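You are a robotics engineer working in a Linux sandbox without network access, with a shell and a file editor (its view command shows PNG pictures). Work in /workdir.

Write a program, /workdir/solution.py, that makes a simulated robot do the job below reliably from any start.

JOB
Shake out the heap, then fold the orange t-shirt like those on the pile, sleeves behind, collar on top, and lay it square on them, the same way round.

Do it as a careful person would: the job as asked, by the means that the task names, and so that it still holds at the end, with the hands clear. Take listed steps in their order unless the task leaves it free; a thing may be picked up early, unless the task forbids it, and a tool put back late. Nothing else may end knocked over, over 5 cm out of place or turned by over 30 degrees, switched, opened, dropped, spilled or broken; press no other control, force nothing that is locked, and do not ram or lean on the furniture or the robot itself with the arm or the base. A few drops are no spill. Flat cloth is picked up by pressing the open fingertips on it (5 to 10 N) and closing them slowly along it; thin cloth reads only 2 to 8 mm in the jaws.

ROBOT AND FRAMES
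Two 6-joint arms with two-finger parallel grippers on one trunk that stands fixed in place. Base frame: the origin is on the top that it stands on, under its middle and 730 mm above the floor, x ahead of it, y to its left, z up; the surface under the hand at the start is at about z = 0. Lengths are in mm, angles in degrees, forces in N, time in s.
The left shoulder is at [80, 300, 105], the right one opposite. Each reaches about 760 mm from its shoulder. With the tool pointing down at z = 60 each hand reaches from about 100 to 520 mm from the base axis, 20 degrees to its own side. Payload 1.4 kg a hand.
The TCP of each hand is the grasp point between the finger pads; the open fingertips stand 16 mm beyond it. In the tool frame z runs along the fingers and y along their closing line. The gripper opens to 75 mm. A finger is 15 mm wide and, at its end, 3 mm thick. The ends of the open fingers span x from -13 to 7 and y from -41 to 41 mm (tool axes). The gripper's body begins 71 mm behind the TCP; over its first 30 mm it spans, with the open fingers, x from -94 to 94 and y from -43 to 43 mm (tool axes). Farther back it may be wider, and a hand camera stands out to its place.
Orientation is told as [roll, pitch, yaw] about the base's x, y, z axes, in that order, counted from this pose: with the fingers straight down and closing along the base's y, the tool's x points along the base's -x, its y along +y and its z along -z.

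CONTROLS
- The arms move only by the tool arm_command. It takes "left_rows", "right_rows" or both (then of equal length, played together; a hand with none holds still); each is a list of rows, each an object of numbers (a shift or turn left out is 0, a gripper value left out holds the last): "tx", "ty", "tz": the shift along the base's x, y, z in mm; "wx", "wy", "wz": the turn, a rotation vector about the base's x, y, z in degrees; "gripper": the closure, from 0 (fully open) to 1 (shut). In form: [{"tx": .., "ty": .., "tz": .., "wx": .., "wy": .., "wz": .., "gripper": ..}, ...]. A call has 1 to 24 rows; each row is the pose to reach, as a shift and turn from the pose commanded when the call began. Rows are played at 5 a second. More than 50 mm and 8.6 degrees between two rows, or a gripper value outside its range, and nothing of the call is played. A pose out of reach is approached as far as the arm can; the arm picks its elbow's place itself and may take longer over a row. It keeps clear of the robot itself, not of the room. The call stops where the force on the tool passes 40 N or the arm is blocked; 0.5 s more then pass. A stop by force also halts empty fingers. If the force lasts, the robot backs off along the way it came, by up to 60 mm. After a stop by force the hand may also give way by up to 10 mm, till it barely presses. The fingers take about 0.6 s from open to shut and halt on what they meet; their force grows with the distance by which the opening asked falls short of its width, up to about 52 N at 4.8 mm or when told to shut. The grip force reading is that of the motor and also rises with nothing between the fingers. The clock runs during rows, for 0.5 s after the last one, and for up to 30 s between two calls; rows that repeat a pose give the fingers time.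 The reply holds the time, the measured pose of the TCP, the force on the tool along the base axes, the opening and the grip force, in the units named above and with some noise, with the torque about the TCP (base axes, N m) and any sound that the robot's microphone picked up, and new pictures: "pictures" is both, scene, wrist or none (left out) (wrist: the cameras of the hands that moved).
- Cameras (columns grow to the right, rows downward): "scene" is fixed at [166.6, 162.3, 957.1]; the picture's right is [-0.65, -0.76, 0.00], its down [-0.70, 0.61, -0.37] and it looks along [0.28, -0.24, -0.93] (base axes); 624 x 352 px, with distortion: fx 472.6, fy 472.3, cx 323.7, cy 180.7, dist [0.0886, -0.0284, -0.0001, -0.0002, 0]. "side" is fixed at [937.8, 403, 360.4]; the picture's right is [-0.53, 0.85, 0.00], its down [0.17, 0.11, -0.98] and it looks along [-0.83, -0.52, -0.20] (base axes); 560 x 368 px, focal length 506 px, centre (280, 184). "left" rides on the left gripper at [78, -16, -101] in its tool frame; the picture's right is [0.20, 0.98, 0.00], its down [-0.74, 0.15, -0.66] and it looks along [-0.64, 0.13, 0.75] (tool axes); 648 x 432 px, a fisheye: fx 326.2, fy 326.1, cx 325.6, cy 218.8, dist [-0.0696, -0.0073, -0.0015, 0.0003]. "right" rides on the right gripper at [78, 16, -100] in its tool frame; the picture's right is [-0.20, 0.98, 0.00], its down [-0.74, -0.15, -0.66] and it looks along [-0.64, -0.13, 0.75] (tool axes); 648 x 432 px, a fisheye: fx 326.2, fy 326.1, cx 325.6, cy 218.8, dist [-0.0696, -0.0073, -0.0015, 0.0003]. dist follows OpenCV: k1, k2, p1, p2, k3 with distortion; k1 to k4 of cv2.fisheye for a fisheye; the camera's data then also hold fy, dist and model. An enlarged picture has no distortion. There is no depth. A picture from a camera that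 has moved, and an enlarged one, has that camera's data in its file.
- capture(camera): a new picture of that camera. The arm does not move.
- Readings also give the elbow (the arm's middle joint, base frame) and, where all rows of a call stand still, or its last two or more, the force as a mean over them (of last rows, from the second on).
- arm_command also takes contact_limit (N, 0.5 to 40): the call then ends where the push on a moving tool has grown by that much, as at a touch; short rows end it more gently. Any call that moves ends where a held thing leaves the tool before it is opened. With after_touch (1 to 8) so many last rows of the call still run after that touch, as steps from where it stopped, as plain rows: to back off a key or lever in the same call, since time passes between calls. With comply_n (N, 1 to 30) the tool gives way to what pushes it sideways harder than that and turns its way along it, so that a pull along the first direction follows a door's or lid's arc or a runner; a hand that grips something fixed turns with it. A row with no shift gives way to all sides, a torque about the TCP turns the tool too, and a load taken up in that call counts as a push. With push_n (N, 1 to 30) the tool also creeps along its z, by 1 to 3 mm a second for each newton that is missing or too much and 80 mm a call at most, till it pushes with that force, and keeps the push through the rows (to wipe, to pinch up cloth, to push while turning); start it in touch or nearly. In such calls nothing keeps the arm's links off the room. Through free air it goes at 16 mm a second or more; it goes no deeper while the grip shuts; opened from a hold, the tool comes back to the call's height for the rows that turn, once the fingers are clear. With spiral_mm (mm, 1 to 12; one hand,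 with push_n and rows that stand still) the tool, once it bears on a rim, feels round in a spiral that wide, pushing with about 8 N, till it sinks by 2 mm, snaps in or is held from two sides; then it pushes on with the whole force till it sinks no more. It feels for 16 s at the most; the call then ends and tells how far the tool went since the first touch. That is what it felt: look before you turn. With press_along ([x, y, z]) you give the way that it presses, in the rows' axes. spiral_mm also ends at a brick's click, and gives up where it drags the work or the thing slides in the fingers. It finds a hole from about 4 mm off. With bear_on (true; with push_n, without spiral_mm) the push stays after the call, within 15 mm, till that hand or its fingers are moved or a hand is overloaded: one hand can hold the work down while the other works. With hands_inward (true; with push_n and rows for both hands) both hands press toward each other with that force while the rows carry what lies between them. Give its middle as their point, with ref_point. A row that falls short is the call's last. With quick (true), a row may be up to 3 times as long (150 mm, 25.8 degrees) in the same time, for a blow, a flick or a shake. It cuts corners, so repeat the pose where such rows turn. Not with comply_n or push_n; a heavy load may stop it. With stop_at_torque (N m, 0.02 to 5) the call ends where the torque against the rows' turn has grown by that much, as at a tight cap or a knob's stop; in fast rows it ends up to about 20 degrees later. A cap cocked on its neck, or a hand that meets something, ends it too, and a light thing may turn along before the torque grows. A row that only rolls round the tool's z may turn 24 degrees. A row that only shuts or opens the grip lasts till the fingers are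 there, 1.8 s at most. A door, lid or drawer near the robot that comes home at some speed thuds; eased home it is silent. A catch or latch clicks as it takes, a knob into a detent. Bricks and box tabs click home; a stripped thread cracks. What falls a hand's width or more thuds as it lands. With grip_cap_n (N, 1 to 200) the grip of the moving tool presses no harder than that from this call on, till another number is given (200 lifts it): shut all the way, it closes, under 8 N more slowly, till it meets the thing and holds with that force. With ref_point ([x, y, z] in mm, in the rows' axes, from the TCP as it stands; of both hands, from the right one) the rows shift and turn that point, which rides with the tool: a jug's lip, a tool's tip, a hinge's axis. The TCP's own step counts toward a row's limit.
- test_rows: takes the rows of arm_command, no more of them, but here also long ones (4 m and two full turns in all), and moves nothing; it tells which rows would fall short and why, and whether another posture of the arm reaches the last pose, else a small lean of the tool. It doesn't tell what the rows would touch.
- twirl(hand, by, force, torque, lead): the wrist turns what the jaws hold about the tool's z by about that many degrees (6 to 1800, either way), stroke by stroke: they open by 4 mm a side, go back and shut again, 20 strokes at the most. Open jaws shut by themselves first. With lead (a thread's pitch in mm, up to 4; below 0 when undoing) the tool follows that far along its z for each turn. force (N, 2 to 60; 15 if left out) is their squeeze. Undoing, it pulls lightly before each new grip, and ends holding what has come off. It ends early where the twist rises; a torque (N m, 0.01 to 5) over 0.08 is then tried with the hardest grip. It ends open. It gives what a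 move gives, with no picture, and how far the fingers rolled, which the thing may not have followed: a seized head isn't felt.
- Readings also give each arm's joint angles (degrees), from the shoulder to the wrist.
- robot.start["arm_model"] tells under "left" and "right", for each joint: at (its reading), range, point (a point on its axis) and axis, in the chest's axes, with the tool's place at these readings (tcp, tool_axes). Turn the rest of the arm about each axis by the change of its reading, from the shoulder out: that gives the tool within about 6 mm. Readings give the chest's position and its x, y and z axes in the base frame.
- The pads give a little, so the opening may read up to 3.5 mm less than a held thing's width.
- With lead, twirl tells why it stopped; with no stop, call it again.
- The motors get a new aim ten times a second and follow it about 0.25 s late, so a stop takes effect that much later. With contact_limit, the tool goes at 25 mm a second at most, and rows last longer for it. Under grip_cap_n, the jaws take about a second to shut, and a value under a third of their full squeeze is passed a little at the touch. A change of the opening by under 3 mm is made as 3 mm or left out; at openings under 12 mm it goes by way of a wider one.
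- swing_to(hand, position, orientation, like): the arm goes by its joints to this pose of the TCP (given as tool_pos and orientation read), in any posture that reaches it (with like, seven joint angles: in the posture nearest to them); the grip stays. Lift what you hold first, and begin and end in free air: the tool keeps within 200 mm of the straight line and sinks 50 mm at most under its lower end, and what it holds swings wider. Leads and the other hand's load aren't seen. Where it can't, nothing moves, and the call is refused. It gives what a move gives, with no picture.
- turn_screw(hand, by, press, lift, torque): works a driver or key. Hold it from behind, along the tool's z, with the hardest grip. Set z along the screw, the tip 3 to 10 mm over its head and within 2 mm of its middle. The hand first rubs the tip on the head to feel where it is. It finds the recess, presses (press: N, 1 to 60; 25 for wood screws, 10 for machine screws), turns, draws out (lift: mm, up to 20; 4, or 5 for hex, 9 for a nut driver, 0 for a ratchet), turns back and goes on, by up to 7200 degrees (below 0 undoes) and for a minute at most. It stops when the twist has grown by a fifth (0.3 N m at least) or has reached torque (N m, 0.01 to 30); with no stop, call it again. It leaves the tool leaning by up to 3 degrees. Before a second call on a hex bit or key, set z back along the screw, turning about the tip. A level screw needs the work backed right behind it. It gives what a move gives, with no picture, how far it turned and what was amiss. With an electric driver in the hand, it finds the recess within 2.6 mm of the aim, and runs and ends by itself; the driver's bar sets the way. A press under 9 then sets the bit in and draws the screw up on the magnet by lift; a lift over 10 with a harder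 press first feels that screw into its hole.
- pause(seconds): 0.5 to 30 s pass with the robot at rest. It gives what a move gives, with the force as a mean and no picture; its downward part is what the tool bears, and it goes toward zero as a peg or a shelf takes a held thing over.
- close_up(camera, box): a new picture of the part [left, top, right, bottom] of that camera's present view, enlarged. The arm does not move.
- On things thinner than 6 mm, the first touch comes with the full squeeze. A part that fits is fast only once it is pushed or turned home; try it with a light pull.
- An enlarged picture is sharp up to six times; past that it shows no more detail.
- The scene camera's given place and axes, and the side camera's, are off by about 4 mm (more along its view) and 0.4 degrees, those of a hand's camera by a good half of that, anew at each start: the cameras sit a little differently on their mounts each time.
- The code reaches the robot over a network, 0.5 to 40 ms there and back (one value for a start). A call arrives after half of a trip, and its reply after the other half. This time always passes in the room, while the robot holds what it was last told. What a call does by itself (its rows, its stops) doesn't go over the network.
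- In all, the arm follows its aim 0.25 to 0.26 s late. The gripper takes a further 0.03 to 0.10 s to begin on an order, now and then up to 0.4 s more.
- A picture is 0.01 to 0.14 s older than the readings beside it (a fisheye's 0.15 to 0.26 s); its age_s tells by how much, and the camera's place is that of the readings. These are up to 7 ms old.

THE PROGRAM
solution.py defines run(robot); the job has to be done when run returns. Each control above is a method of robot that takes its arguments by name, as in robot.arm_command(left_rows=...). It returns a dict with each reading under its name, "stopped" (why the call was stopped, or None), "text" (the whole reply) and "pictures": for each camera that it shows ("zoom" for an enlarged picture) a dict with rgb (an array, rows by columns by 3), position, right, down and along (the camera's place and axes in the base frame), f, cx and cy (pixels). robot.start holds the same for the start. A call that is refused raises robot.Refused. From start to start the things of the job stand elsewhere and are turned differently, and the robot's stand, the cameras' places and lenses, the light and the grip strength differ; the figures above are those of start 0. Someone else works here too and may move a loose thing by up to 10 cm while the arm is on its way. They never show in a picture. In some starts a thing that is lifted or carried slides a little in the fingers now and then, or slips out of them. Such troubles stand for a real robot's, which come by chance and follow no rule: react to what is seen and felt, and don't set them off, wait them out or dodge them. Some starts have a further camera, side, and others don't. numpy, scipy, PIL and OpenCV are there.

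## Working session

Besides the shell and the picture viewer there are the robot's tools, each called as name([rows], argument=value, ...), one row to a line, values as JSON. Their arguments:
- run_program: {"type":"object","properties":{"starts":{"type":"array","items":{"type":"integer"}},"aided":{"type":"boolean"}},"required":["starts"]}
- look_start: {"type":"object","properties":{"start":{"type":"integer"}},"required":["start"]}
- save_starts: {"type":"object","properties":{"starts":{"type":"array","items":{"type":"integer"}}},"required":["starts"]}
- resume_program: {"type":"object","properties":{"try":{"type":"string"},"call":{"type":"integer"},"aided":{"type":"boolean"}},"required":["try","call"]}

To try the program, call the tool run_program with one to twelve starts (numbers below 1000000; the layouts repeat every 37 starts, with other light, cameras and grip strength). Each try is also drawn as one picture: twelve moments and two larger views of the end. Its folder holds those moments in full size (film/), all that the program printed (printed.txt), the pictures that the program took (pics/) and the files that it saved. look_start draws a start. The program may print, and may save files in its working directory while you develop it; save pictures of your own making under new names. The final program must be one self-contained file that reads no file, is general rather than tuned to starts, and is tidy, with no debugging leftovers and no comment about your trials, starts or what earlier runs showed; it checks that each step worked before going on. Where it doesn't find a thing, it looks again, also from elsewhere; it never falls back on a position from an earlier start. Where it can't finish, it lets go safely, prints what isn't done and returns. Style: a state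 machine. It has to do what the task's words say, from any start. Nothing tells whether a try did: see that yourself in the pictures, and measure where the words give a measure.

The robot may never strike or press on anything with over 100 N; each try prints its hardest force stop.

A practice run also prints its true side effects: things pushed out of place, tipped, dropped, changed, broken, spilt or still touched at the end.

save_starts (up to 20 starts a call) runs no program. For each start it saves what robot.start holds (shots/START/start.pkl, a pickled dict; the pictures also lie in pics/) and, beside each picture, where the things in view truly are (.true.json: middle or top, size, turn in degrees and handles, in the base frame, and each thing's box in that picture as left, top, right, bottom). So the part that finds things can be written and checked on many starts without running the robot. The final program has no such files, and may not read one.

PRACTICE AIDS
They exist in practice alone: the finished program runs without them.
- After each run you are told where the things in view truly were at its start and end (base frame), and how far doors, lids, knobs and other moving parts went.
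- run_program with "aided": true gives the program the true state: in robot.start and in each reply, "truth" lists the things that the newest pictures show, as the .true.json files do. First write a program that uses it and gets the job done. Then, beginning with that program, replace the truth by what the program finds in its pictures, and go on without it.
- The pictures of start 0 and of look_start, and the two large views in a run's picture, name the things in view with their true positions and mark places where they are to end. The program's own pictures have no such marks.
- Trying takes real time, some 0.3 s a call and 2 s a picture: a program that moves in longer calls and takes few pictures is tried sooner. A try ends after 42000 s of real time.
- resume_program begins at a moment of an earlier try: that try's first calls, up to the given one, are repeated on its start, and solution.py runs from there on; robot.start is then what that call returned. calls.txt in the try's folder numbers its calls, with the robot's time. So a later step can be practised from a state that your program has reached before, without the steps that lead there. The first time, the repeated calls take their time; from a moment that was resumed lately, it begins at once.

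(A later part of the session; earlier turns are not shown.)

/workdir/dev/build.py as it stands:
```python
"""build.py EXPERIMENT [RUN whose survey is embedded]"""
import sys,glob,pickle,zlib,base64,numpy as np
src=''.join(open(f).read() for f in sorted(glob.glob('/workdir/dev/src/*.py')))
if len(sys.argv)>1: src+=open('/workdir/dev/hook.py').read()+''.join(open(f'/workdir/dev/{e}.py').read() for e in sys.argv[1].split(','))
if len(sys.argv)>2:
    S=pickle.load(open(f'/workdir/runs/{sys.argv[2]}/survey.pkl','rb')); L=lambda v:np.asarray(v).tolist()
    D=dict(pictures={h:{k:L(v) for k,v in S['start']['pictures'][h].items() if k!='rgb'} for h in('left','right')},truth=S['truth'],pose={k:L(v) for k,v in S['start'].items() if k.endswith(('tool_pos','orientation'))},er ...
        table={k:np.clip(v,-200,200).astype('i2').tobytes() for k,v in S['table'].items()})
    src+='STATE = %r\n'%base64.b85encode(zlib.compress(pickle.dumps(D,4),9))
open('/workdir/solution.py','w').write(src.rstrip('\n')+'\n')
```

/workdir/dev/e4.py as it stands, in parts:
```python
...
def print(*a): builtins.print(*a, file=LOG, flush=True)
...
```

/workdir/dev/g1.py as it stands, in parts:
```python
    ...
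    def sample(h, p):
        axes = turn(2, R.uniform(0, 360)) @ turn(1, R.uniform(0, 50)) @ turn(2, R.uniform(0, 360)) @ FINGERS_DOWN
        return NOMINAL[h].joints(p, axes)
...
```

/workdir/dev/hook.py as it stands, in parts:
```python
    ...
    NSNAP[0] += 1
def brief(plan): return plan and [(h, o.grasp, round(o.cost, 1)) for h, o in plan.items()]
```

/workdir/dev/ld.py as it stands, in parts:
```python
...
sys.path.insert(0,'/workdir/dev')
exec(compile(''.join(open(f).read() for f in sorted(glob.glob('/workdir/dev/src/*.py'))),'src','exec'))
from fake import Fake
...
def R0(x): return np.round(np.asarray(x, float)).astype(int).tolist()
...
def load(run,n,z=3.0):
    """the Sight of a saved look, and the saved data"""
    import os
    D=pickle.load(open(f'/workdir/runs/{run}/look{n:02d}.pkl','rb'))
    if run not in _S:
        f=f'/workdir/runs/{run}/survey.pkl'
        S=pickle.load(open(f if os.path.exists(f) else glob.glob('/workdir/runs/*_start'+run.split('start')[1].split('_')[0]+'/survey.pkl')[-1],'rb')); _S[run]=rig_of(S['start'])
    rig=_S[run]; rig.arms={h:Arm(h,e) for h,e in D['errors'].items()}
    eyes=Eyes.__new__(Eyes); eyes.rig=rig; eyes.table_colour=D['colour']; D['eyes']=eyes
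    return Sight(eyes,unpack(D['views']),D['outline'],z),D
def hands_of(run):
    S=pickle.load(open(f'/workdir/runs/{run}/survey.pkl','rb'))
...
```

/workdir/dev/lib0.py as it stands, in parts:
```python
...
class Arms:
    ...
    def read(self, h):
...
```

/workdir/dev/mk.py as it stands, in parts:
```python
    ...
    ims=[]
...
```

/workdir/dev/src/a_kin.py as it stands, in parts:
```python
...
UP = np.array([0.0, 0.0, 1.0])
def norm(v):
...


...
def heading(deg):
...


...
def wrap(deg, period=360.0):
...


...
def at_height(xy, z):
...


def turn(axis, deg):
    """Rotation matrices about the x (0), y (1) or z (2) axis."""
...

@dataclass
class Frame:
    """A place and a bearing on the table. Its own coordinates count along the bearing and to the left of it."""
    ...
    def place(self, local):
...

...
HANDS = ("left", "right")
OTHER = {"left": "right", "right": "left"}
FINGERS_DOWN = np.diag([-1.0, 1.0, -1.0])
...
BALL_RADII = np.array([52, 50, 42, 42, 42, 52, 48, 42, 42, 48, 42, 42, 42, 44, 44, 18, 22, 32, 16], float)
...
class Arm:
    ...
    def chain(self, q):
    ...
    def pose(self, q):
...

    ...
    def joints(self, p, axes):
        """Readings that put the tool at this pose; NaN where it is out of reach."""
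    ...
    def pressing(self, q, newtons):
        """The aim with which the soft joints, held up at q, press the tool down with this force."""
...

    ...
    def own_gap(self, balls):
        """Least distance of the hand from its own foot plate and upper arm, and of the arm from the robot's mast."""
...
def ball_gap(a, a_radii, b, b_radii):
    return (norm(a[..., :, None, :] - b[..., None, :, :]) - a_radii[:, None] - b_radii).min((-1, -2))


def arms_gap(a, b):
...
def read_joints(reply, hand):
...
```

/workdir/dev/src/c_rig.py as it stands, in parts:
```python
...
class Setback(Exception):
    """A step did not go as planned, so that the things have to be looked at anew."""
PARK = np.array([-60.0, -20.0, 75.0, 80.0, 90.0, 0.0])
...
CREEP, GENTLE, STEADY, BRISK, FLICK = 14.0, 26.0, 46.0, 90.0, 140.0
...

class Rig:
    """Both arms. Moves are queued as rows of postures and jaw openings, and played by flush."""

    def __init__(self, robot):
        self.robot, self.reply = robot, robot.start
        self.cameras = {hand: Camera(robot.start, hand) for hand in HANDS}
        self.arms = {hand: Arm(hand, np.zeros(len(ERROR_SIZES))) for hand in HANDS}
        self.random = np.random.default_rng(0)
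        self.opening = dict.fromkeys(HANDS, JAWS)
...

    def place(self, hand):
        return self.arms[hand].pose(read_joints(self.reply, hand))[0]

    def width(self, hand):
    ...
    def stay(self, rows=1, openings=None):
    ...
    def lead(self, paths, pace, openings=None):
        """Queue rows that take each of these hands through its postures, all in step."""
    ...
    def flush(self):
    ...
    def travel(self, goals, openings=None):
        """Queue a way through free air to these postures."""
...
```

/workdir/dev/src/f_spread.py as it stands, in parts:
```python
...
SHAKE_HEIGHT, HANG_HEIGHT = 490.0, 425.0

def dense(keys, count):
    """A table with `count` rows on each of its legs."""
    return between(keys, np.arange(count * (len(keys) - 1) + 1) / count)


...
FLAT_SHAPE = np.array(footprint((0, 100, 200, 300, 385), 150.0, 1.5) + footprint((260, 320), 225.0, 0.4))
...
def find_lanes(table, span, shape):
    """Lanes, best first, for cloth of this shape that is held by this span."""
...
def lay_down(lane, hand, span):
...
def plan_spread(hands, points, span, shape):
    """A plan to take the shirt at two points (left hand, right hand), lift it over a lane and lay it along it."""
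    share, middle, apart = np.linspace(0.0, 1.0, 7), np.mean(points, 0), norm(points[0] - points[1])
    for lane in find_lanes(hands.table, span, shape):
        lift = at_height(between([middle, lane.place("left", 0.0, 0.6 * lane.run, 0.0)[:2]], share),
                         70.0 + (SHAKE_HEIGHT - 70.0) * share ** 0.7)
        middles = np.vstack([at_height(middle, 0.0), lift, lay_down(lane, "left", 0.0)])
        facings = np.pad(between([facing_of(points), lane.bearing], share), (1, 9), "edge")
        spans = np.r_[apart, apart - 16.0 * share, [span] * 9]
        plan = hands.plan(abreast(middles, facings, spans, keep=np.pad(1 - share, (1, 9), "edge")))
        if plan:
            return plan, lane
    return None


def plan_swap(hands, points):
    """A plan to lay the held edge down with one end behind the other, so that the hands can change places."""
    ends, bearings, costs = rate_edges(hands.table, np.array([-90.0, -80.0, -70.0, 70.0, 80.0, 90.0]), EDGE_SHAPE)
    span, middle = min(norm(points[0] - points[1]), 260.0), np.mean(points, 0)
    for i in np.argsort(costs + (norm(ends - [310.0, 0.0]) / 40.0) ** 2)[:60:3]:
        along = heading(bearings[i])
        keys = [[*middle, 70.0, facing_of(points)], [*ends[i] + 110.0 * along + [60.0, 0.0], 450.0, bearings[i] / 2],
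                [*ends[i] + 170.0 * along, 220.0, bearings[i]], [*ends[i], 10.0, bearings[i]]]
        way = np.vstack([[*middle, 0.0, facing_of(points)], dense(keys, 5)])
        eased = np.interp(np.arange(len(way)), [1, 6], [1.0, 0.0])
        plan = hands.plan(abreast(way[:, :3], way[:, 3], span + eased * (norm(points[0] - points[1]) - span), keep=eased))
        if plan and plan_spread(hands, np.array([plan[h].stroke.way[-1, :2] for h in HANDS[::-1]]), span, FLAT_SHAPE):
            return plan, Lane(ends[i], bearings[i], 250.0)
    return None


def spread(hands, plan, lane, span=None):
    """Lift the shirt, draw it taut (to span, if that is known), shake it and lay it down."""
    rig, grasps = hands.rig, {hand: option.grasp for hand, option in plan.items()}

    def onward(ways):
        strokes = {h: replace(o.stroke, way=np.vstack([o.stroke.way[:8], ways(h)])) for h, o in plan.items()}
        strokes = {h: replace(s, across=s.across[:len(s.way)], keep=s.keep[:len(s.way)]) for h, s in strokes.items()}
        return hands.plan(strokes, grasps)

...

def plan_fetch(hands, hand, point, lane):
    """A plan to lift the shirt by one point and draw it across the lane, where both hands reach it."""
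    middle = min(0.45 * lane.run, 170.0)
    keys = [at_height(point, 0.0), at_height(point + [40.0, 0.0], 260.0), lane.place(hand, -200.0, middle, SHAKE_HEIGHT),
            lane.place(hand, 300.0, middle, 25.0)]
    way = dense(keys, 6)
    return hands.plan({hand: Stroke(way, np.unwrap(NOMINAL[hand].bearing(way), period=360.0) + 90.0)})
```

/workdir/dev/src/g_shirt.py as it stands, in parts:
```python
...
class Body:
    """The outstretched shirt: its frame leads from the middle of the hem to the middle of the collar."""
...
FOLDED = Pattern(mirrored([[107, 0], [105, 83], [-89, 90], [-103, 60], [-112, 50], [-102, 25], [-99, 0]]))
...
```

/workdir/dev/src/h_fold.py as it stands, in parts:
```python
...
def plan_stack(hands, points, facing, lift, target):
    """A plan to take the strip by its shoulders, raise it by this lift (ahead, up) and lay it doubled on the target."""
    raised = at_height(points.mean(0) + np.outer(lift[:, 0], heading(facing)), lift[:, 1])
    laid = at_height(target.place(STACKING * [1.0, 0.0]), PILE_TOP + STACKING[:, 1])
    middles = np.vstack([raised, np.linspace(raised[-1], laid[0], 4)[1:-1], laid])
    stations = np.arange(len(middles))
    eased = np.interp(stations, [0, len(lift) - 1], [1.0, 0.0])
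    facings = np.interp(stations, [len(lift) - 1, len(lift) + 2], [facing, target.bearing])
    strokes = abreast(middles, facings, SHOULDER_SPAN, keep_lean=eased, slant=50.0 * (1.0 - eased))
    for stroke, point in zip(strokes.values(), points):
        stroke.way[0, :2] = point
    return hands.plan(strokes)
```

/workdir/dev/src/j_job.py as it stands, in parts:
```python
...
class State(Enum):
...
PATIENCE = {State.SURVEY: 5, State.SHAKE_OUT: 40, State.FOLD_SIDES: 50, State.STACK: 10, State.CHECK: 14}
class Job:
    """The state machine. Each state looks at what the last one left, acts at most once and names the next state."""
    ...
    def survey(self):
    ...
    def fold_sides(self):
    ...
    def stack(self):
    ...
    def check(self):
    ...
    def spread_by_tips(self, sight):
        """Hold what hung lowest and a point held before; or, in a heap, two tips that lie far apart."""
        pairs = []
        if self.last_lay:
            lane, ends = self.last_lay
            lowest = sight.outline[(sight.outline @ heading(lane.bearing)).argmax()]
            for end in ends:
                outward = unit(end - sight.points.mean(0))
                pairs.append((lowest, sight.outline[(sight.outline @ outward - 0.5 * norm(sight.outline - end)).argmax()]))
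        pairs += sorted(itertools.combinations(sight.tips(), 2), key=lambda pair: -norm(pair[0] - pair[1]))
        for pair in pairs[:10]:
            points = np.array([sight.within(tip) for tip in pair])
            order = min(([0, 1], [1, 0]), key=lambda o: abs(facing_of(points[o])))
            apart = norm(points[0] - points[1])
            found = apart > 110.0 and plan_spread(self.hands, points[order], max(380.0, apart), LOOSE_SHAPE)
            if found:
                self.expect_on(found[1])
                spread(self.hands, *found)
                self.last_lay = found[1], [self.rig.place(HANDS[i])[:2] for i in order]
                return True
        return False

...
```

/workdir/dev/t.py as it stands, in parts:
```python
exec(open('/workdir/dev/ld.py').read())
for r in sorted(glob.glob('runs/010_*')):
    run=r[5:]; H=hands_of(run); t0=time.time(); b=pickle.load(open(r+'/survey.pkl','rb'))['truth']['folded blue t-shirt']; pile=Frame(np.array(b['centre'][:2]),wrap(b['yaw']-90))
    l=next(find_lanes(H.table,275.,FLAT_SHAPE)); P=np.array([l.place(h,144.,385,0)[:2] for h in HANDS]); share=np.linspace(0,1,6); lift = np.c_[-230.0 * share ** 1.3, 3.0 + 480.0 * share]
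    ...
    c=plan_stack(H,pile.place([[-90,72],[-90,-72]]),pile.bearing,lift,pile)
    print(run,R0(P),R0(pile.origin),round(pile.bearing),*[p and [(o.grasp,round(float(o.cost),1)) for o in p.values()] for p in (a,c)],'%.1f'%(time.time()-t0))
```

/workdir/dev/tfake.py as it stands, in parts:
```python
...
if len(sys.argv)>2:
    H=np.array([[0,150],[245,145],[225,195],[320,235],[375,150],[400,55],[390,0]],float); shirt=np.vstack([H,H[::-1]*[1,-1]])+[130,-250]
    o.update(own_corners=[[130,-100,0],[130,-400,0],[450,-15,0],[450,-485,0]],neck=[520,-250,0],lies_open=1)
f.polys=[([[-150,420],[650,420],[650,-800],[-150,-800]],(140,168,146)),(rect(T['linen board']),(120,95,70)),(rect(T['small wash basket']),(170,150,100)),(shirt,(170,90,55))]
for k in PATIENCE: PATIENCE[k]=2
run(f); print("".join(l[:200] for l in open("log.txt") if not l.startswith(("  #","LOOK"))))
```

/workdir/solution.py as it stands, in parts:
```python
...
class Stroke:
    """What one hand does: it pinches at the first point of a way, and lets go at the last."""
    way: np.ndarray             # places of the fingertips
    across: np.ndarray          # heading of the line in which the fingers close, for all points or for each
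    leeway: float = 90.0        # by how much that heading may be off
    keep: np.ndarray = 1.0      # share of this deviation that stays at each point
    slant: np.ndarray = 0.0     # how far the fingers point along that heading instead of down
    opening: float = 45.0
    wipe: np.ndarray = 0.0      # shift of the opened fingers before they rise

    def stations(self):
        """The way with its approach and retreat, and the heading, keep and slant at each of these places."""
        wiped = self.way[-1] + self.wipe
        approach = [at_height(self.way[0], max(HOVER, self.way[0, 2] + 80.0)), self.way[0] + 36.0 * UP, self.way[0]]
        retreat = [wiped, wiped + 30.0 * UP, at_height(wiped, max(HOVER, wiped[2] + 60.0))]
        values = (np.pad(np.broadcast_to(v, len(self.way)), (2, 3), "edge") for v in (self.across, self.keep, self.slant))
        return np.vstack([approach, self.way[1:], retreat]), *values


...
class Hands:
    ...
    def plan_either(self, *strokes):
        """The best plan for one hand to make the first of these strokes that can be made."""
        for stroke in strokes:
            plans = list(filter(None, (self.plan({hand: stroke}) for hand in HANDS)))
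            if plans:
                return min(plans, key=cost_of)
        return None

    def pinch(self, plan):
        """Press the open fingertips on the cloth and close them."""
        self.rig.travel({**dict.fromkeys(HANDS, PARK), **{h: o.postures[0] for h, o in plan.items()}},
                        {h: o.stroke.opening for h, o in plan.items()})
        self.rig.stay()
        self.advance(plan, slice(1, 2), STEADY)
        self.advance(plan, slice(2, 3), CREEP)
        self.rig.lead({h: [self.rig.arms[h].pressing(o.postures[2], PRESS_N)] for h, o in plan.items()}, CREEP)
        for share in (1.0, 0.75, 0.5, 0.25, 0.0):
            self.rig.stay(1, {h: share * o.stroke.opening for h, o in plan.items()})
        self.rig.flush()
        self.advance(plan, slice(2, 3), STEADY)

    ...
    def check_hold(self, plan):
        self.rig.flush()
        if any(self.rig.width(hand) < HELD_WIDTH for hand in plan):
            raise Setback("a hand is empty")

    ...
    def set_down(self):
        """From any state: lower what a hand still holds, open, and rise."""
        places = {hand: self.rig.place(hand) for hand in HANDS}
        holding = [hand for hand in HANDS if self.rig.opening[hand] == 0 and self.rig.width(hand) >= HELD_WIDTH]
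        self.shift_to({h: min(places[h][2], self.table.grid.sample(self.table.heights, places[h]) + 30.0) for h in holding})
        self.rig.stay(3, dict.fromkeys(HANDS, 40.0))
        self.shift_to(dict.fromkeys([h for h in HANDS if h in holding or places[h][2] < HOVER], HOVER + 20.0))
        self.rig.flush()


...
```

```bash
cd /workdir; cp -r dev/src dev/src_v1; cat > dev/src/e_hold.py <<'E'
# ---------------------------------------------------------------- planning how a hand is held

FINGERTIP = np.array([-3.0, 0.0, 16.0])
HOVER = 115.0
ARMS_APART = 14.0
# The attitudes to choose from: a twist, a lean that keeps both fingertips level, and a roll that does not.
ATTITUDE_TICKS = np.arange(-180.0, 180.0, 15.0), np.arange(-100.0, 101.0, 10.0), np.arange(-90.0, 91.0, 15.0)
TWIST, LEAN, ROLL = (ticks.ravel() for ticks in np.meshgrid(*ATTITUDE_TICKS, indexing="ij"))
ATTITUDES = turn(2, TWIST) @ Rotation.from_rotvec(np.c_[ROLL, LEAN, 0 * ROLL], degrees=True).as_matrix() @ FINGERS_DOWN
CHANGE_COSTS = [(wrap(ticks[:, None] - ticks) / scale) ** 2 for ticks, scale in zip(ATTITUDE_TICKS, (24.0, 36.0, 36.0))]


@dataclass
class Stroke:
    """What one hand does: it pinches at the first point of a way, and lets go at the last."""
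    way: np.ndarray             # places of the fingertips
    across: np.ndarray          # heading of the line in which the fingers should close, for all points or for each
    leeway: float = 90.0        # by how much that heading may be off at the pinch
    slant: np.ndarray = 0.0     # how far the fingers point along that heading instead of down
    opening: float = 45.0
    wipe: np.ndarray = 0.0      # shift of the opened fingers before they rise
    pinches: bool = True        # if not, the way begins where the hand is
    lets_go: bool = True

    def stations(self):
        """The way with two places of approach and three of retreat, and the wanted turn of the hand at each."""
        first, last = self.way[0], self.way[-1] + self.wipe
        approach = [at_height(first, max(HOVER, first[2] + 80.0)), first + 36.0 * UP] if self.pinches else [first] * 2
        retreat = [last + 30.0 * UP, at_height(last, max(HOVER, last[2] + 60.0))] if self.lets_go else [last] * 2
        across, slant = (np.pad(np.broadcast_to(v, len(self.way)), (2, 3), "edge") for v in (self.across, self.slant))
        return np.vstack([approach, self.way, last, retreat]), turn(2, across) @ turn(1, -slant)


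class Route:
    """All postures in which a hand can pass the stations of a stroke, and the cheapest chain of them."""

    def __init__(self, hands, hand, stroke):
        self.stroke, self.arm = stroke, hands.rig.arms[hand]
        tips, turns = stroke.stations()
        axes = turns[:, None] @ ATTITUDES
        self.choices = self.arm.joints(tips[:, None] - axes @ FINGERTIP, axes)
        self.reached = ~np.isnan(self.choices[..., 0])
        self.choice_balls = self.arm.balls(self.choices[self.reached]).astype(np.float32)
        self.stiffness = 60.0 / np.clip(norm(np.diff(tips, axis=0)), 15.0, 90.0)
        deviation, tilt = np.abs(wrap(TWIST - 90.0, 180.0)), np.hypot(LEAN, ROLL)
        wishes = np.tile((tilt / 120.0) ** 2, (len(tips), 1))
        wishes[-4] += stroke.lets_go * ((tilt / 25.0) ** 2 + (deviation / 50.0) ** 2)
        if stroke.pinches:
            level = (ROLL == 0) & (tilt < 45.0) & (deviation <= stroke.leeway)
            wishes[2] = np.where(level, (deviation / 30.0) ** 2 + (tilt / 25.0) ** 2, np.inf)
        else:
            wishes[2] = 200.0 * ((axes[2] - self.arm.pose(hands.rig.aim[hand])[1]) ** 2).sum((1, 2))
        leeway = hands.leeway(self.arm, self.choice_balls)
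        self.costs = np.where(self.reached, wishes, np.inf)
        self.costs[self.reached] += np.where(leeway > 22.0, np.maximum(40.0 - leeway, 0.0) / 30.0, np.inf)
        self.choose(self.costs)

    def choose(self, costs):
        totals = costs.reshape(-1, *map(len, ATTITUDE_TICKS)).copy()
        for i, stiffness in enumerate(self.stiffness):
            onward = totals[i]
            for changes in CHANGE_COSTS:
                onward = (onward[..., None] + stiffness * changes[:, None, None]).min(0)
            totals[i + 1] += onward
        chain, self.cost = [totals[-1].argmin()], totals[-1].min()
        for total, stiffness in zip(totals[-2::-1], self.stiffness[::-1]):
            changes = sum(np.ix_(*(c[i] for c, i in zip(CHANGE_COSTS, np.unravel_index(chain[0], total.shape)))))
            chain.insert(0, (total + stiffness * changes).argmin())
        self.postures = self.choices[np.arange(len(chain)), chain]
        self.balls = self.arm.balls(self.postures)

    def avoid(self, other_balls, softness):
        """Choose anew, keeping away from the other arm as it stands at each station."""
        parts = np.split(self.choice_balls, np.cumsum(self.reached.sum(1))[:-1])
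        gaps = np.concatenate([arms_gap(part, other) for part, other in zip(parts, other_balls)])
        costs = self.costs.copy()
        costs[self.reached] += (np.maximum(2.0 * ARMS_APART - gaps, 0.0) / softness) ** 2
        self.choose(costs)


def cost_of(plan):
    return sum(route.cost for route in plan.values())


# ---------------------------------------------------------------- pinching and carrying

PRESS_N = 7.0
HELD_WIDTH = 0.9


class Hands:
    """Plans and makes strokes, with one hand or with both in step. A plan gives the route for each hand."""

    def __init__(self, rig, table):
        self.rig, self.table = rig, table

    def leeway(self, arm, balls):
        """How far an arm keeps from itself and the mast; zero where it meets the room."""
        hand = balls[..., 9:17, :]
        over = hand[..., 2] - BALL_RADII[9:17] - self.table.grid.sample(self.table.heights, hand)
        return np.where(over.min(-1) > 0.0, arm.own_gap(balls), 0.0)

    def plan(self, strokes):
        """A plan for these strokes with which the arms stay apart; None if there is none."""
        if any(len(s.way) > 1 and s.pinches for s in strokes.values()):
            pinches = {h: replace(s, way=s.way[:1], across=np.ravel(s.across)[0], slant=np.ravel(s.slant)[0],
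                                  wipe=0.0, lets_go=False) for h, s in strokes.items()}
            if not self.plan(pinches):
                return None
        plan = {hand: Route(self, hand, stroke) for hand, stroke in strokes.items()}
        if np.isinf(cost_of(plan)):
            return None
        parked = np.tile(PARK, (max(len(route.postures) for route in plan.values()), 1))

        def balls(hand, steps):
            return self.rig.arms[hand].balls(dense(plan[hand].postures if hand in plan else parked, steps))

        for softness in (40.0, 20.0, 10.0, 4.0):
            for hand, route in plan.items():
                if arms_gap(balls("left", 2), balls("right", 2)).min() < ARMS_APART + 4.0:
                    route.avoid(balls(OTHER[hand], 1), softness)
        apart = arms_gap(balls("left", 2), balls("right", 2)).min() > ARMS_APART
        free = all(self.leeway(route.arm, balls(hand, 2)).min() > 15.0 for hand, route in plan.items())
        smooth = all(np.abs(np.diff(route.postures, axis=0)).max() < 65.0 for route in plan.values())
        return plan if apart and free and smooth else None

    def plan_either(self, *strokes):
        """The best plan for one hand to make the first of these strokes that can be made."""
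        for stroke in strokes:
            plans = list(filter(None, (self.plan({hand: stroke}) for hand in HANDS)))
            if plans:
                return min(plans, key=cost_of)
        return None

    def tip(self, hand):
        p, axes = self.rig.arms[hand].pose(self.rig.aim[hand])
        return p + axes @ FINGERTIP

    def plan_onward(self, ways, across=0.0, **manner):
        """A plan to go on along these ways from where the hands are."""
        return self.plan({hand: Stroke(np.vstack([self.tip(hand), way]), across, pinches=False, **manner)
                          for hand, way in ways.items()})

    def pinch(self, plan):
        """Press the open fingertips on the cloth and close them."""
        self.rig.travel({**dict.fromkeys(HANDS, PARK), **{h: r.postures[0] for h, r in plan.items()}},
                        {h: r.stroke.opening for h, r in plan.items()})
        self.rig.stay()
        self.advance(plan, slice(1, 2), STEADY)
        self.advance(plan, slice(2, 3), CREEP)
        self.rig.lead({h: [r.arm.pressing(r.postures[2], PRESS_N)] for h, r in plan.items()}, CREEP)
        for share in (1.0, 0.75, 0.5, 0.25, 0.0):
            self.rig.stay(1, {h: share * r.stroke.opening for h, r in plan.items()})
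        self.rig.flush()
        self.advance(plan, slice(2, 3), STEADY)

    def advance(self, plan, part, pace):
        self.rig.lead({hand: route.postures[part] for hand, route in plan.items()}, pace)

    def check_hold(self, plan):
        self.rig.flush()
        if any(self.rig.width(hand) < HELD_WIDTH for hand in plan):
            raise Setback("a hand is empty")

    def let_go(self, plan):
        self.rig.stay(2, {hand: self.rig.width(hand) + 24.0 for hand in plan})
        self.advance(plan, slice(-3, -1), GENTLE)
        self.advance(plan, slice(-1, None), STEADY)
        self.rig.flush()

    def make(self, plan, pace):
        self.pinch(plan)
        self.check_hold(plan)
        self.advance(plan, slice(3, -3), pace)
        self.check_hold(plan)
        self.let_go(plan)

    def shift_to(self, heights):
        """Queue a move of these hands straight up or down to these heights, if they can go there."""
        ways = {hand: np.linspace(self.tip(hand), at_height(self.tip(hand), z), 6)[1:] for hand, z in heights.items()}
        if plan := ways and self.plan_onward(ways, lets_go=False):
            self.advance(plan, slice(3, -3), STEADY)

    def set_down(self):
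        """From any state: lower what a hand still holds, open, and rise."""
        places = {hand: self.tip(hand) for hand in HANDS}
        floors = {hand: self.table.grid.sample(self.table.heights, places[hand]) + 20.0 for hand in HANDS}
        holding = [hand for hand in HANDS if self.rig.opening[hand] == 0 and self.rig.width(hand) >= HELD_WIDTH]
        self.shift_to({hand: min(places[hand][2], floors[hand] if holding else np.inf) for hand in HANDS})
        self.rig.stay(3, dict.fromkeys(HANDS, 40.0))
        self.shift_to({hand: max(self.tip(hand)[2], HOVER + 20.0) for hand in HANDS})
        self.rig.flush()


E
python3 - <<'E'
p='/workdir/dev/src/a_kin.py'; s=open(p).read()
s=s.replace('''    return (norm(a[..., :, None, :] - b[..., None, :, :]) - a_radii[:, None] - b_radii).min((-1, -2))''','''    squares = (a * a).sum(-1)[..., None] + (b * b).sum(-1)[..., None, :] - 2.0 * a @ np.swapaxes(b, -1, -2)
    return (np.sqrt(np.abs(squares)) - (a_radii[:, None] + b_radii)).min((-1, -2))''')
open(p,'w').write(s)
p='/workdir/dev/src/f_spread.py'; s=open(p).read()
a=s.index('def dense'); b=s.index('@dataclass\nclass Lane'); D=s[a:b]; s=s[:a]+s[b:]
s=s.replace(''', keep=np.pad(1 - share, (1, 9), "edge"))''',')').replace(", keep=eased))","))")
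a=s.index('def spread('); b=s.index('def plan_fetch')
s=s[:a]+'''def spread(hands, plan, lane, span=520.0):
    """Lift the shirt, draw it taut or to this span, shake it and lay it down."""
    def aloft(width, moves, pace):
        ways = {hand: [lane.place(hand, width, 0.6 * lane.run + out, SHAKE_HEIGHT + up) for out, up in moves] for hand in HANDS}
        onward = hands.plan_onward(ways, lane.bearing, lets_go=False)
        for i in range(len(moves) if onward else 0):
            hands.advance(onward, slice(3 + i, 4 + i), pace)
        return onward

    hands.pinch(plan)
    hands.advance(plan, slice(3, 4), STEADY)
    hands.advance(plan, slice(4, 10), 70.0)
    while True:
        hands.check_hold(plan)
        width = norm(hands.tip("left") - hands.tip("right"))
        pull = (hands.rig.lag("left") - hands.rig.lag("right"))[:2] @ heading(lane.bearing + 90.0)
        if pull > 20.0 or width > span - 1.0 or not aloft(min(width + 36.0, span), [(0, 0)], STEADY):
            break
    width -= 2.0 * max(pull - 8.0, 0.0)
    aloft(width, [(-50, -80), (40, 0), (-50, -80), (40, 0)], FLICK)
    for shift, narrowing in itertools.product((0.0, 30.0, 60.0), (0.0, 30.0)):
        moved = replace(lane, end=lane.end + shift * heading(lane.bearing), run=lane.run - 1.5 * shift)
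        ways = {hand: lay_down(moved, hand, width - narrowing) for hand in HANDS}
        if onward := hands.plan_onward(ways, lane.bearing, wipe=plan["left"].stroke.wipe):
            plan = onward
            break
    hands.advance(plan, slice(-12, -11), 70.0)
    hands.advance(plan, slice(-11, -3), STEADY)
    hands.check_hold(plan)
    hands.let_go(plan)


'''+s[b:]
open(p,'w').write(s)
p='/workdir/dev/src/c_rig.py'; s=open(p).read()
s=s.replace("class Rig:",D+"class Rig:")
s=s.replace('''    def place(self, hand):
        return self.arms[hand].pose(read_joints(self.reply, hand))[0]
''','''    def lag(self, hand):
        """How far the tool is held back from its aim."""
        return np.subtract(*self.arms[hand].pose([self.aim[hand], read_joints(self.reply, hand)])[0])
''')
open(p,'w').write(s)
p='/workdir/dev/src/j_job.py'; s=open(p).read()
s=s.replace("self.rig.place(HANDS[i])","self.hands.tip(HANDS[i])"); open(p,'w').write(s)
p='/workdir/dev/hook.py'; s=open(p).read()
s=s[:s.index('def brief')]+'''def att(r, i):
    k = np.nanargmin(np.abs(r.choices[i] - r.postures[i]).sum(1)); return (int(wrap(TWIST[k] - 90, 180)), int(LEAN[k]), int(ROLL[k]))
def brief(plan): return plan and [(h[0], att(r, 2), att(r, -4), round(float(r.cost), 1)) for h, r in plan.items()]
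'''; open(p,'w').write(s)
open('/workdir/dev/ld.py','a').write(s[s.index('def att'):])
p='/workdir/dev/t.py'; s=open(p).read().replace("p and [(o.grasp,round(float(o.cost),1)) for o in p.values()]","brief(p)"); open(p,'w').write(s)
E
python3 dev/t.py
```

```text
Traceback (most recent call last):
  File "/workdir/dev/t.py", line 5, in <module>
    a=plan_stack(H,P,l.bearing,lift,pile)
  File "src", line 1145, in plan_stack
  File "src", line 870, in abreast
TypeError: Stroke.__init__() got an unexpected keyword argument 'keep_lean'
```

```bash
cd /workdir; sed -i 's/keep_lean=eased, //' dev/src/h_fold.py; python3 dev/t.py
```

```text
010_start0 [[545, -65], [585, -203]] [431, 169] 18 [('l', (30, -30, 0), (-60, 10, 0), 11.6), ('r', (-30, 20, 0), (0, 10, 0), 4.1)] [('l', (0, 30, 0), (0, 10, 30), 5.0), ('r', (15, 10, 0), (15, 0, 0), 3.0)] 1.0
010_start1 [[545, -65], [585, -203]] [438, 166] 8 [('l', (45, -40, 0), (-60, 10, 0), 12.3), ('r', (-30, 10, 0), (15, 10, 0), 3.5)] [('l', (0, 30, 0), (0, 0, 15), 3.1), ('r', (15, 10, 0), (15, 0, 15), 2.9)] 1.0
010_start12 [[566, -40], [586, -183]] [388, 208] 28 [('l', (15, -40, 0), (-15, -30, -15), 7.9), ('r', (-15, 30, 0), (0, 10, 0), 4.0)] [('l', (0, -20, 0), (-15, -30, -15), 5.3), ('r', (0, 20, 0), (0, 10, 0), 2.7)] 1.1
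010_start2 [[545, -65], [585, -203]] [410, 173] 20 [('l', (30, -40, 0), (-60, 10, 0), 10.6), ('r', (-30, 10, 0), (0, 10, 0), 3.1)] [('l', (-15, 20, 0), (-60, 0, 0), 4.5), ('r', (0, 20, 0), (0, 10, 0), 2.7)] 1.1
010_start20 [[516, -121], [457, -252]] [402, 173] 6 [('l', (45, -40, 0), (-60, 10, 0), 10.2), ('r', (0, -10, 0), (0, -10, 0), 2.1)] [('l', (0, 20, 0), (-45, 20, 0), 4.9), ('r', (0, -10, 0), (0, -10, 0), 2.7)] 1.1
010_start25 [[560, 97], [483, -25]] [-148, 180] 147 None None 0.6
010_start3 [[532, -48], [591, -179]] [471, 174] -25 [('l', (30, -40, 0), (15, -20, 0), 11.4), ('r', (-45, -30, 0), (-15, -20, 0), 7.7)] [('l', (15, 10, 0), (30, 10, 0), 2.4), ('r', (0, -30, 0), (0, -20, 0), 6.0)] 1.3
010_start31 [[530, -5], [570, -143]] [430, 248] 1 [('l', (30, -30, 0), (15, -20, -15), 7.4), ('r', (-15, 10, 0), (30, 0, 15), 3.8)] [('l', (0, 10, 0), (-15, 20, 0), 2.2), ('r', (0, -30, 0), (0, -10, 0), 5.3)] 1.0
010_start33 [[547, -78], [606, -209]] [515, 145] -13 [('l', (30, -40, 0), (15, -20, 0), 16.9), ('r', (-45, 20, 0), (15, 20, 15), 6.7)] [('l', (30, 10, 0), (30, 10, 15), 3.0), ('r', (-15, -20, 0), (-15, -10, 0), 5.3)] 1.4
010_start4 [[536, 33], [444, -78]] [-118, 259] 92 None None 0.6
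010_start6 [[517, -18], [576, -149]] [125, -533] 172 None None 0.5
010_start8 [[566, -85], [586, -228]] [421, 155] 8 [('l', (45, -40, 0), (-60, 10, 0), 10.9), ('r', (-15, 10, 0), (15, 10, 0), 2.6)] [('l', (0, 20, 0), (-45, 20, 0), 4.8), ('r', (0, -10, 0), (0, -10, 0), 2.3)] 1.0
```

```bash
cd /workdir; sed -i 's/(24.0, 36.0, 36.0)/(15.0, 36.0, 36.0)/' dev/src/e_hold.py; sed -i 's/slant=50.0/slant=40.0/' dev/src/h_fold.py; python3 dev/t.py | cut -c1-150; python3 dev/build.py trace,x1; time python3 dev/tfake.py 31; python3 dev/tfake.py 31 flat
cat > dev/t2.py <<'E'
exec(open('/workdir/dev/ld.py').read())
for r in sorted(glob.glob('runs/010_*')):
    run=r[5:]; H=hands_of(run); t0=time.time()
    l=next(find_lanes(H.table,275.,FLAT_SHAPE)); P=np.array([l.place(h,275.,0,0)[:2] for h in HANDS]); out=[]
    for d in (0,320):
        a=plan_swap(H,P+d*heading(l.bearing)); out+=[a and (R0(a[1].end),float(a[1].bearing),round(cost_of(a[0])))]
        a=plan_spread(H,P+d*heading(l.bearing),275.,FLAT_SHAPE); out+=[a and brief(a[0])]
    print(run,*out,'%.1f'%(time.time()-t0))
E
python3 dev/t2.py
```

```text
010_start0 [[545, -65], [585, -203]] [431, 169] 18 [('l', (30, -30, 0), (30, -20, -15), 12.1), ('r', (-30, 20, 0), (0, 10, 15), 5.4)] [('l', (0, 30, 0
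010_start1 [[545, -65], [585, -203]] [438, 166] 8 [('l', (45, -40, 0), (45, -10, -30), 16.9), ('r', (-30, 10, 0), (15, 10, 0), 5.2)] [('l', (15, 20, 0
010_start12 [[566, -40], [586, -183]] [388, 208] 28 [('l', (15, -40, 0), (0, -30, -15), 9.2), ('r', (-15, 30, 0), (0, 10, 0), 4.7)] [('l', (0, -20, 0)
010_start2 [[545, -65], [585, -203]] [410, 173] 20 [('l', (30, -40, 0), (30, -20, -15), 12.8), ('r', (-30, 10, 0), (0, 10, 15), 4.8)] [('l', (0, 20, 0
010_start20 [[516, -121], [457, -252]] [402, 173] 6 [('l', (45, -40, 0), (30, -20, -15), 11.0), ('r', (0, -10, 0), (0, -10, 0), 2.5)] [('l', (0, -20, 
010_start25 [[560, 97], [483, -25]] [-148, 180] 147 None None 0.7
010_start3 [[532, -48], [591, -179]] [471, 174] -25 None [('l', (15, -10, 0), (15, -20, 0), 2.9), ('r', (0, -30, 0), (0, -20, 0), 7.2)] 1.4
010_start31 [[530, -5], [570, -143]] [430, 248] 1 [('l', (30, -40, 0), (30, -20, -15), 9.6), ('r', (-15, 10, 0), (30, 10, 15), 5.6)] [('l', (-15, 10, 
010_start33 [[547, -78], [606, -209]] [515, 145] -13 [('l', (30, -40, 0), (30, -20, -15), 16.3), ('r', (45, -30, 0), (45, 0, 0), 7.3)] [('l', (0, -10,
010_start4 [[536, 33], [444, -78]] [-118, 259] 92 None None 0.6
010_start6 [[517, -18], [576, -149]] [125, -533] 172 None None 0.5
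010_start8 [[566, -85], [586, -228]] [421, 155] 8 [('l', (45, -40, 0), (45, -10, -30), 11.7), ('r', (-15, 10, 0), (15, 10, 0), 4.0)] [('l', (-15, 20, 
Not done: the shirt is not shaken out flat.
PILE [430, 247] 1.1 ('truth at', [1, 1], -0.1)
STATE survey -> SHAKE_OUT call 79 t 80 real 6 cpu 7.8
PINCH [('l', (-15, -20, 0), (-15, 0, 0), 7.3), ('r', (30, -10, 0), (30, 0, 0), 6.2)]
PINCH [('l', (-30, -30, 0), (-30, -10, 0), 8.6), ('r', (15, -10, 0), (15, 0, -15), 6.2)]

Not done: the shirt is not shaken out flat.
PILE [430, 247] 1.1 ('truth at', [1, 1], -0.1)
STATE survey -> SHAKE_OUT call 79 t 80 real 5 cpu 7.7
BODY [130, -250] 0 len 393 k 2.5 [150, 148, 148, 147, 195, 215, 233] [150, 148, 146, 147, 197, 217, 235]
PINCH [('l', (0, 0, 0), (0, 0, 0), 3.9), ('r', (-60, 20, 0), (-45, 0, 0), 12.0)]
BODY [129, -250] 0 len 393 k 2.5 [150, 148, 148, 147, 193, 215, 233] [150, 148, 146, 147, 195, 215, 231]
PINCH [('l', (0, 0, 0), (0, 0, 0), 3.9), ('r', (-60, 20, 0), (-45, 0, 0), 11.9)]

010_start0 ([300, 0], -90.0, 10) [('l', (0, 0, 0), (0, 0, 0), 4.3), ('r', (0, 0, 0), (0, 0, 0), 3.7)] ([300, 0], -90.0, 11) [('l', (15, -10, 0), (15, 0, 0), 5.4), ('r', (0, 0, 0), (0, 0, 0), 4.4)] 2.8
010_start1 ([315, 0], -90.0, 10) [('l', (0, 0, 0), (0, 0, 0), 4.7), ('r', (0, 0, 0), (0, 0, 0), 3.7)] ([315, 0], -90.0, 15) [('l', (60, -20, 0), (60, 0, 0), 11.0), ('r', (-15, 0, 0), (-15, 0, 0), 4.3)] 3.0
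010_start12 ([315, 0], -90.0, 9) [('l', (0, 0, 0), (0, 0, 0), 4.2), ('r', (0, 0, 0), (0, 0, -15), 4.3)] ([315, 0], -90.0, 9) [('l', (-30, -20, 0), (-30, 0, 0), 6.8), ('r', (0, 0, 0), (0, 0, -15), 4.6)] 2.6
010_start2 ([300, 0], -80.0, 9) [('l', (0, 0, 0), (0, 0, 0), 4.3), ('r', (0, -10, 0), (0, 0, 0), 3.8)] ([300, 0], -80.0, 9) [('l', (0, -10, 0), (0, 0, 0), 5.0), ('r', (0, -10, 0), (0, 0, 0), 4.3)] 2.9
010_start20 ([315, 0], -80.0, 9) [('l', (-15, 0, 0), (-15, 0, 0), 4.4), ('r', (-30, 0, 0), (-30, 10, 0), 7.3)] ([315, 0], -80.0, 12) [('l', (-30, 20, 0), (-30, -10, 0), 7.0), ('r', (-15, 0, 0), (-30, 10, 0), 5.7)] 3.2
010_start25 ([315, 0], 90.0, 12) [('l', (0, -10, 0), (0, 0, 0), 5.3), ('r', (15, -10, 0), (15, -10, 15), 5.1)] ([315, 0], 90.0, 10) [('l', (0, -10, 0), (0, -10, 0), 6.2), ('r', (0, -10, 0), (0, 0, 15), 4.6)] 3.1
010_start3 ([315, 0], -90.0, 11) [('l', (0, -10, 0), (0, -10, 0), 4.7), ('r', (0, 0, 0), (0, 0, 0), 4.0)] ([315, 0], -90.0, 11) [('l', (0, -10, 0), (0, -10, 0), 5.6), ('r', (0, 10, 0), (-15, 10, 0), 5.3)] 3.2
010_start31 ([315, 0], -80.0, 10) [('l', (0, 0, 0), (0, 0, 0), 3.8), ('r', (0, 0, 0), (0, 0, -15), 4.3)] ([315, 0], -80.0, 8) [('l', (0, -10, 0), (0, 0, 0), 4.2), ('r', (0, 0, 0), (0, 0, -15), 4.4)] 3.2
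010_start33 ([300, 0], -90.0, 11) [('l', (0, -10, 0), (0, -10, -15), 5.5), ('r', (0, 0, 0), (0, 0, 0), 4.5)] ([300, 0], -90.0, 11) [('l', (30, -20, 0), (30, -10, 0), 7.4), ('r', (0, -20, 0), (0, 0, 0), 5.9)] 3.1
010_start4 ([315, 0], 80.0, 9) [('l', (0, 0, 0), (0, -10, 0), 4.5), ('r', (-30, 10, 0), (-30, 10, 0), 5.6)] ([315, 0], 80.0, 8) [('l', (0, -10, 0), (0, 0, 0), 4.9), ('r', (0, 0, 0), (0, 10, 15), 4.8)] 3.3
010_start6 ([315, 0], -90.0, 11) [('l', (-15, 0, 0), (-15, -10, 0), 4.6), ('r', (0, -10, 0), (0, 0, 0), 4.0)] ([315, 0], -90.0, 10) [('l', (0, -10, 0), (0, 0, 0), 4.9), ('r', (0, -10, 0), (0, 0, 0), 4.5)] 3.2
010_start8 ([300, 0], -90.0, 11) [('l', (-15, 0, 0), (-15, 0, 0), 4.8), ('r', (0, 0, 0), (0, 0, 0), 3.6)] ([300, 0], -90.0, 18) [('l', (-60, 30, 0), (-60, 0, 0), 11.4), ('r', (0, 0, 0), (0, 0, 0), 4.1)] 2.8
real	0m11.382s
user	0m13.827s
sys	0m0.355s
```

```bash
cd /workdir; sed -i 's/(tilt < 45.0)/(tilt < 55.0)/' dev/src/e_hold.py; cat > dev/t1.py <<'E'
import re
src=open('/workdir/dev/ld.py').read().replace("),'src','exec')",").replace('        return plan if apart','        if not(apart and free and smooth): print(\"   fail\",apart,free,smooth,len(parked),R0(arms_gap(balls(\"left\", 2), balls(\"right\", 2))),[R0(np.abs(np.diff(r.postures,axis=0)).max(0)) for r in plan.values()])\\n        return plan if apart'),'src','exec')")
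exec(src)
rng=np.random.default_rng(0)
for r in sorted(glob.glob('runs/010_*')):
    run=r[5:]
    if run[9:] in('25','4','6'): continue
    H=hands_of(run); b=pickle.load(open(r+'/survey.pkl','rb'))['truth']['folded blue t-shirt']; pile=Frame(np.array(b['centre'][:2]),wrap(b['yaw']-90))
    l=next(find_lanes(H.table,275.,FLAT_SHAPE)); share=np.linspace(0,1,6); lift = np.c_[-230.0 * share ** 1.3, 3.0 + 480.0 * share]; out=[]
    for k in range(5):
        P=np.array([l.place(h,144.,385,0)[:2] for h in HANDS])+rng.normal(0,20,2)
        a=plan_stack(H,P,l.bearing,lift,pile); out.append(a and round(cost_of(a)))
    print(run,out)
E
python3 dev/t1.py
```

```text
   fail True False True 23 [68, 59, 49, 64, 75, 76, 81, 81, 81, 68, 52, 49, 52, 46, 40, 36, 32, 43, 49, 54, 58, 56, 58, 53, 58, 48, 44, 41, 44, 43, 44, 39, 41, 33, 35, 32, 35, 27, 23, 35, 49, 48, 49, 48, 49] [[30, 19, 33, 34, 33, 29], [31, 28, 32, 27, 24, 12]]
010_start0 [None, 17, 18, 18, 12]
   fail True False True 23 [119, 97, 83, 75, 68, 73, 80, 79, 80, 78, 80, 77, 73, 74, 76, 67, 59, 49, 47, 51, 47, 40, 38, 33, 32, 31, 35, 35, 36, 36, 36, 34, 40, 35, 38, 38, 38, 38, 38, 38, 38, 38, 38, 38, 38] [[35, 19, 24, 22, 35, 24], [31, 23, 29, 27, 23, 16]]
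010_start1 [20, 13, 12, 20, None]
010_start12 [11, 11, 18, 12, 11]
   fail True False True 23 [121, 96, 76, 71, 68, 81, 95, 95, 95, 94, 95, 79, 68, 79, 87, 79, 70, 71, 73, 68, 58, 56, 58, 44, 47, 45, 47, 45, 47, 47, 47, 39, 35, 30, 35, 32, 35, 27, 23, 35, 49, 48, 49, 48, 49] [[26, 21, 28, 35, 22, 14], [26, 23, 37, 29, 16, 5]]
010_start2 [15, 17, 19, 16, None]
   fail True False True 23 [48, 46, 48, 39, 33, 35, 43, 38, 43, 47, 62, 62, 80, 68, 79, 70, 64, 64, 64, 63, 64, 55, 47, 34, 29, 21, 26, 23, 26, 25, 26, 24, 28, 35, 43, 40, 43, 32, 25, 40, 55, 55, 55, 55, 55] [[18, 18, 22, 20, 26, 19], [30, 16, 22, 22, 33, 12]]
   fail True False True 23 [54, 43, 35, 28, 22, 32, 48, 39, 39, 27, 31, 34, 53, 57, 80, 80, 80, 80, 80, 79, 80, 66, 53, 35, 26, 23, 32, 31, 32, 32, 32, 25, 22, 31, 43, 35, 35, 34, 35, 35, 35, 34, 35, 34, 35] [[18, 24, 27, 23, 22, 7], [27, 14, 22, 22, 31, 12]]
   fail True False True 23 [68, 56, 48, 39, 33, 35, 43, 38, 43, 48, 62, 63, 80, 68, 79, 70, 64, 64, 64, 63, 64, 55, 47, 34, 29, 21, 26, 23, 26, 25, 26, 24, 28, 35, 43, 40, 43, 32, 25, 40, 55, 55, 55, 55, 55] [[17, 19, 22, 20, 26, 19], [28, 15, 22, 22, 31, 12]]
010_start20 [13, None, 14, None, None]
   fail True True False 23 [63, 65, 62, 46, 32, 28, 34, 31, 34, 36, 43, 53, 68, 68, 71, 53, 32, 42, 51, 45, 61, 63, 71, 83, 96, 97, 100, 83, 74, 73, 74, 82, 80, 71, 64, 63, 64, 64, 64, 64, 64, 64, 64, 64, 64] [[35, 22, 29, 29, 44, 18], [53, 20, 32, 81, 66, 64]]
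   fail True True False 23 [57, 53, 50, 36, 24, 31, 49, 46, 49, 45, 49, 64, 81, 62, 52, 54, 49, 61, 65, 48, 77, 78, 87, 85, 83, 96, 110, 98, 91, 90, 91, 81, 75, 66, 66, 65, 66, 65, 66, 66, 66, 66, 66, 66, 66] [[43, 33, 31, 33, 58, 46], [49, 24, 32, 75, 62, 48]]
   fail True True False 23 [76, 65, 50, 36, 24, 31, 47, 44, 47, 44, 47, 45, 50, 46, 52, 54, 49, 61, 65, 49, 77, 78, 87, 85, 83, 96, 110, 98, 91, 90, 91, 81, 75, 66, 66, 65, 66, 65, 66, 66, 66, 66, 66, 66, 66] [[43, 34, 31, 30, 58, 44], [47, 24, 32, 75, 61, 48]]
010_start3 [None, None, 29, None, 29]
010_start31 [10, 15, 15, 21, 11]
   fail True False True 6 [131, 121, 128, 101, 84, 84, 84, 84, 84, 84, 84] [[6, 12, 28, 47, 18, 6], [3, 6, 8, 7, 10, 1]]
   fail True False True 23 [48, 32, 22, 21, 32, 42, 59, 60, 67, 63, 67, 77, 92, 92, 95, 85, 65, 72, 84, 73, 75, 75, 75, 74, 72, 74, 79, 78, 79, 79, 79, 77, 80, 71, 62, 48, 35, 34, 35, 35, 35, 35, 35, 35, 35] [[34, 22, 29, 35, 40, 17], [44, 20, 18, 30, 54, 18]]
   fail True False True 6 [132, 125, 106, 90, 86, 86, 86, 86, 86, 86, 86] [[11, 4, 14, 13, 36, 3], [2, 4, 7, 8, 10, 0]]
010_start33 [None, 22, None, None, None]
010_start8 [15, 11, 13, 19, 19]
```

```bash
cd /workdir; python3 - <<'E'
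p='dev/src/e_hold.py'; s=open(p).read()
s=s.replace('''        """How far an arm keeps from itself and the mast; zero where it meets the room."""''','''        """How much more room an arm has than it needs from itself, the mast and what is on the table."""''')
s=s.replace("return np.where(over.min(-1) > 0.0, arm.own_gap(balls), 0.0)","return np.minimum(over.min(-1), arm.own_gap(balls) - 22.0)")
s=s.replace("np.where(leeway > 22.0, np.maximum(40.0 - leeway, 0.0) / 30.0, np.inf)","np.where(leeway > 0.0, np.maximum(18.0 - leeway, 0.0) / 25.0, np.inf)")
s=s.replace('''        free = all(self.leeway(route.arm, balls(hand, 2)).min() > 15.0 for hand, route in plan.items())
        smooth = all(np.abs(np.diff(route.postures, axis=0)).max() < 65.0 for route in plan.values())
        return plan if apart and free and smooth else None''','''        return plan if apart and all(route.is_sound() for route in plan.values()) else None''')
s=s.replace('''

def cost_of(plan):''','''
    def is_sound(self):
        """Whether the hand also stays on its way, and clear of the robot, between the stations."""
        postures = dense(self.postures, 2)
        places = self.arm.pose(postures)[0]
        return norm(places - dense(places[::2], 2)).max() < 35.0 and self.arm.own_gap(self.arm.balls(postures)).min() > 15.0


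def cost_of(plan):''')
open(p,'w').write(s)
p='dev/t1.py'; s=open(p).read()
s="exec(open('/workdir/dev/ld.py').read())\n"+'''
old=Route.is_sound
def snd(s):
    r=old(s); q=dense(s.postures,2); P=s.arm.pose(q)[0]
    if not r: print('   unsound',R0(norm(P-dense(P[::2],2))[1::2]),R0(s.arm.own_gap(s.arm.balls(q)).min()))
    return r
Route.is_sound=snd
'''+s[s.index('rng='):]; open(p,'w').write(s)
E
python3 dev/t1.py
```

```text
010_start0 [19, 17, 18, 18, 12]
010_start1 [20, 13, 12, 20, 24]
010_start12 [11, 11, 18, 12, 11]
010_start2 [15, 17, 18, 16, 21]
010_start20 [13, 14, 14, 16, 14]
010_start3 [32, 26, 29, 24, 29]
010_start31 [10, 15, 15, 22, 11]
010_start33 [16, 23, None, 23, 24]
010_start8 [15, 11, 13, 19, 19]
```

```bash
cd /workdir; python3 dev/build.py trace,x1; sed -i 's/PATIENCE\[k\]=2/PATIENCE[k]=3/' dev/tfake.py; python3 dev/tfake.py 31 flat; cat > dev/t.py <<'E'
import sys; sys.argv=['',"31",'flat']
s=open('/workdir/dev/tfake.py').read().replace("H=np.array([[0,150],[245,145],[225,195],[320,235],[375,150],[400,55],[390,0]],float)","H=np.array([[0,92],[388,92],[410,55],[400,0]],float)").replace("+[130,-250]","+[150,-150]")
exec(s[:s.index('for k in PATIENCE')])
def main(robot):
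    j=Job(robot); j.visits[State.SURVEY]=1; j.survey(); j.body=Body(None,Frame(np.array([150.,-150]),0),410,0); j.tucks=1; j.fold_sides(); j.stack(); j.hands.set_down()
    f.polys.append((j.pile.place(FOLDED.points[:60]*1.3),(170,90,55))); j.check()
run(f); print("".join(l[:200] for l in open("log.txt") if not l.startswith(("  #","LOOK"))))
E
python3 dev/t.py
```

```text
Not done: the shirt is not shaken out flat.
PILE [430, 247] 1.1 ('truth at', [1, 1], -0.1)
STATE survey -> SHAKE_OUT call 79 t 80 real 5 cpu 7.3
BODY [130, -250] 0 len 393 k 2.5 [150, 148, 148, 147, 195, 215, 233] [150, 148, 146, 147, 197, 217, 235]
PINCH [('l', (0, 0, 0), (0, 0, 0), 3.9), ('r', (-60, 20, 0), (-45, 0, 0), 12.2)]
BODY [129, -250] 0 len 393 k 2.5 [150, 148, 148, 147, 193, 215, 233] [150, 148, 146, 147, 195, 215, 231]
PINCH [('l', (0, 0, 0), (0, 0, 0), 3.9), ('r', (-60, 20, 0), (-45, 0, 0), 12.0)]
BODY [129, -250] 0 len 393 k 2.5 [150, 148, 148, 147, 193, 215, 233] [150, 148, 146, 147, 195, 215, 231]
PINCH [('l', (0, 0, 0), (0, 0, 0), 3.9), ('r', (-60, 20, 0), (-45, 0, 0), 12.0)]

PILE [430, 247] 1.1 ('truth at', [1, 1], -0.1)
STATE survey -> SHAKE_OUT call 79 t 80 real 5 cpu 7.5
BODY [152, -150] 0 len 397 k 2.5 [90, 90, 90, 90, 90, 90, 90] [90, 90, 90, 90, 90, 92, 92]
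STATE fold_sides -> STACK call 85 t 86 real 6 cpu 0.5
PILE [429, 248] 1.9 ('truth at', [1, 0], -0.9)
BODY [152, -149] 0 len 396 k 2.4 [91, 91, 91, 89, 88, 88, 88] [91, 91, 93, 93, 94, 94, 94]
PINCH [('l', (15, -40, 0), (15, -20, -15), 7.0), ('r', (0, 0, 0), (0, -10, 0), 3.4)]
STATE stack -> CHECK call 107 t 128 real 7 cpu 1.7
STATE check -> SHAKE_OUT call 115 t 136 real 8 cpu 0.5
HALT bad packet
```

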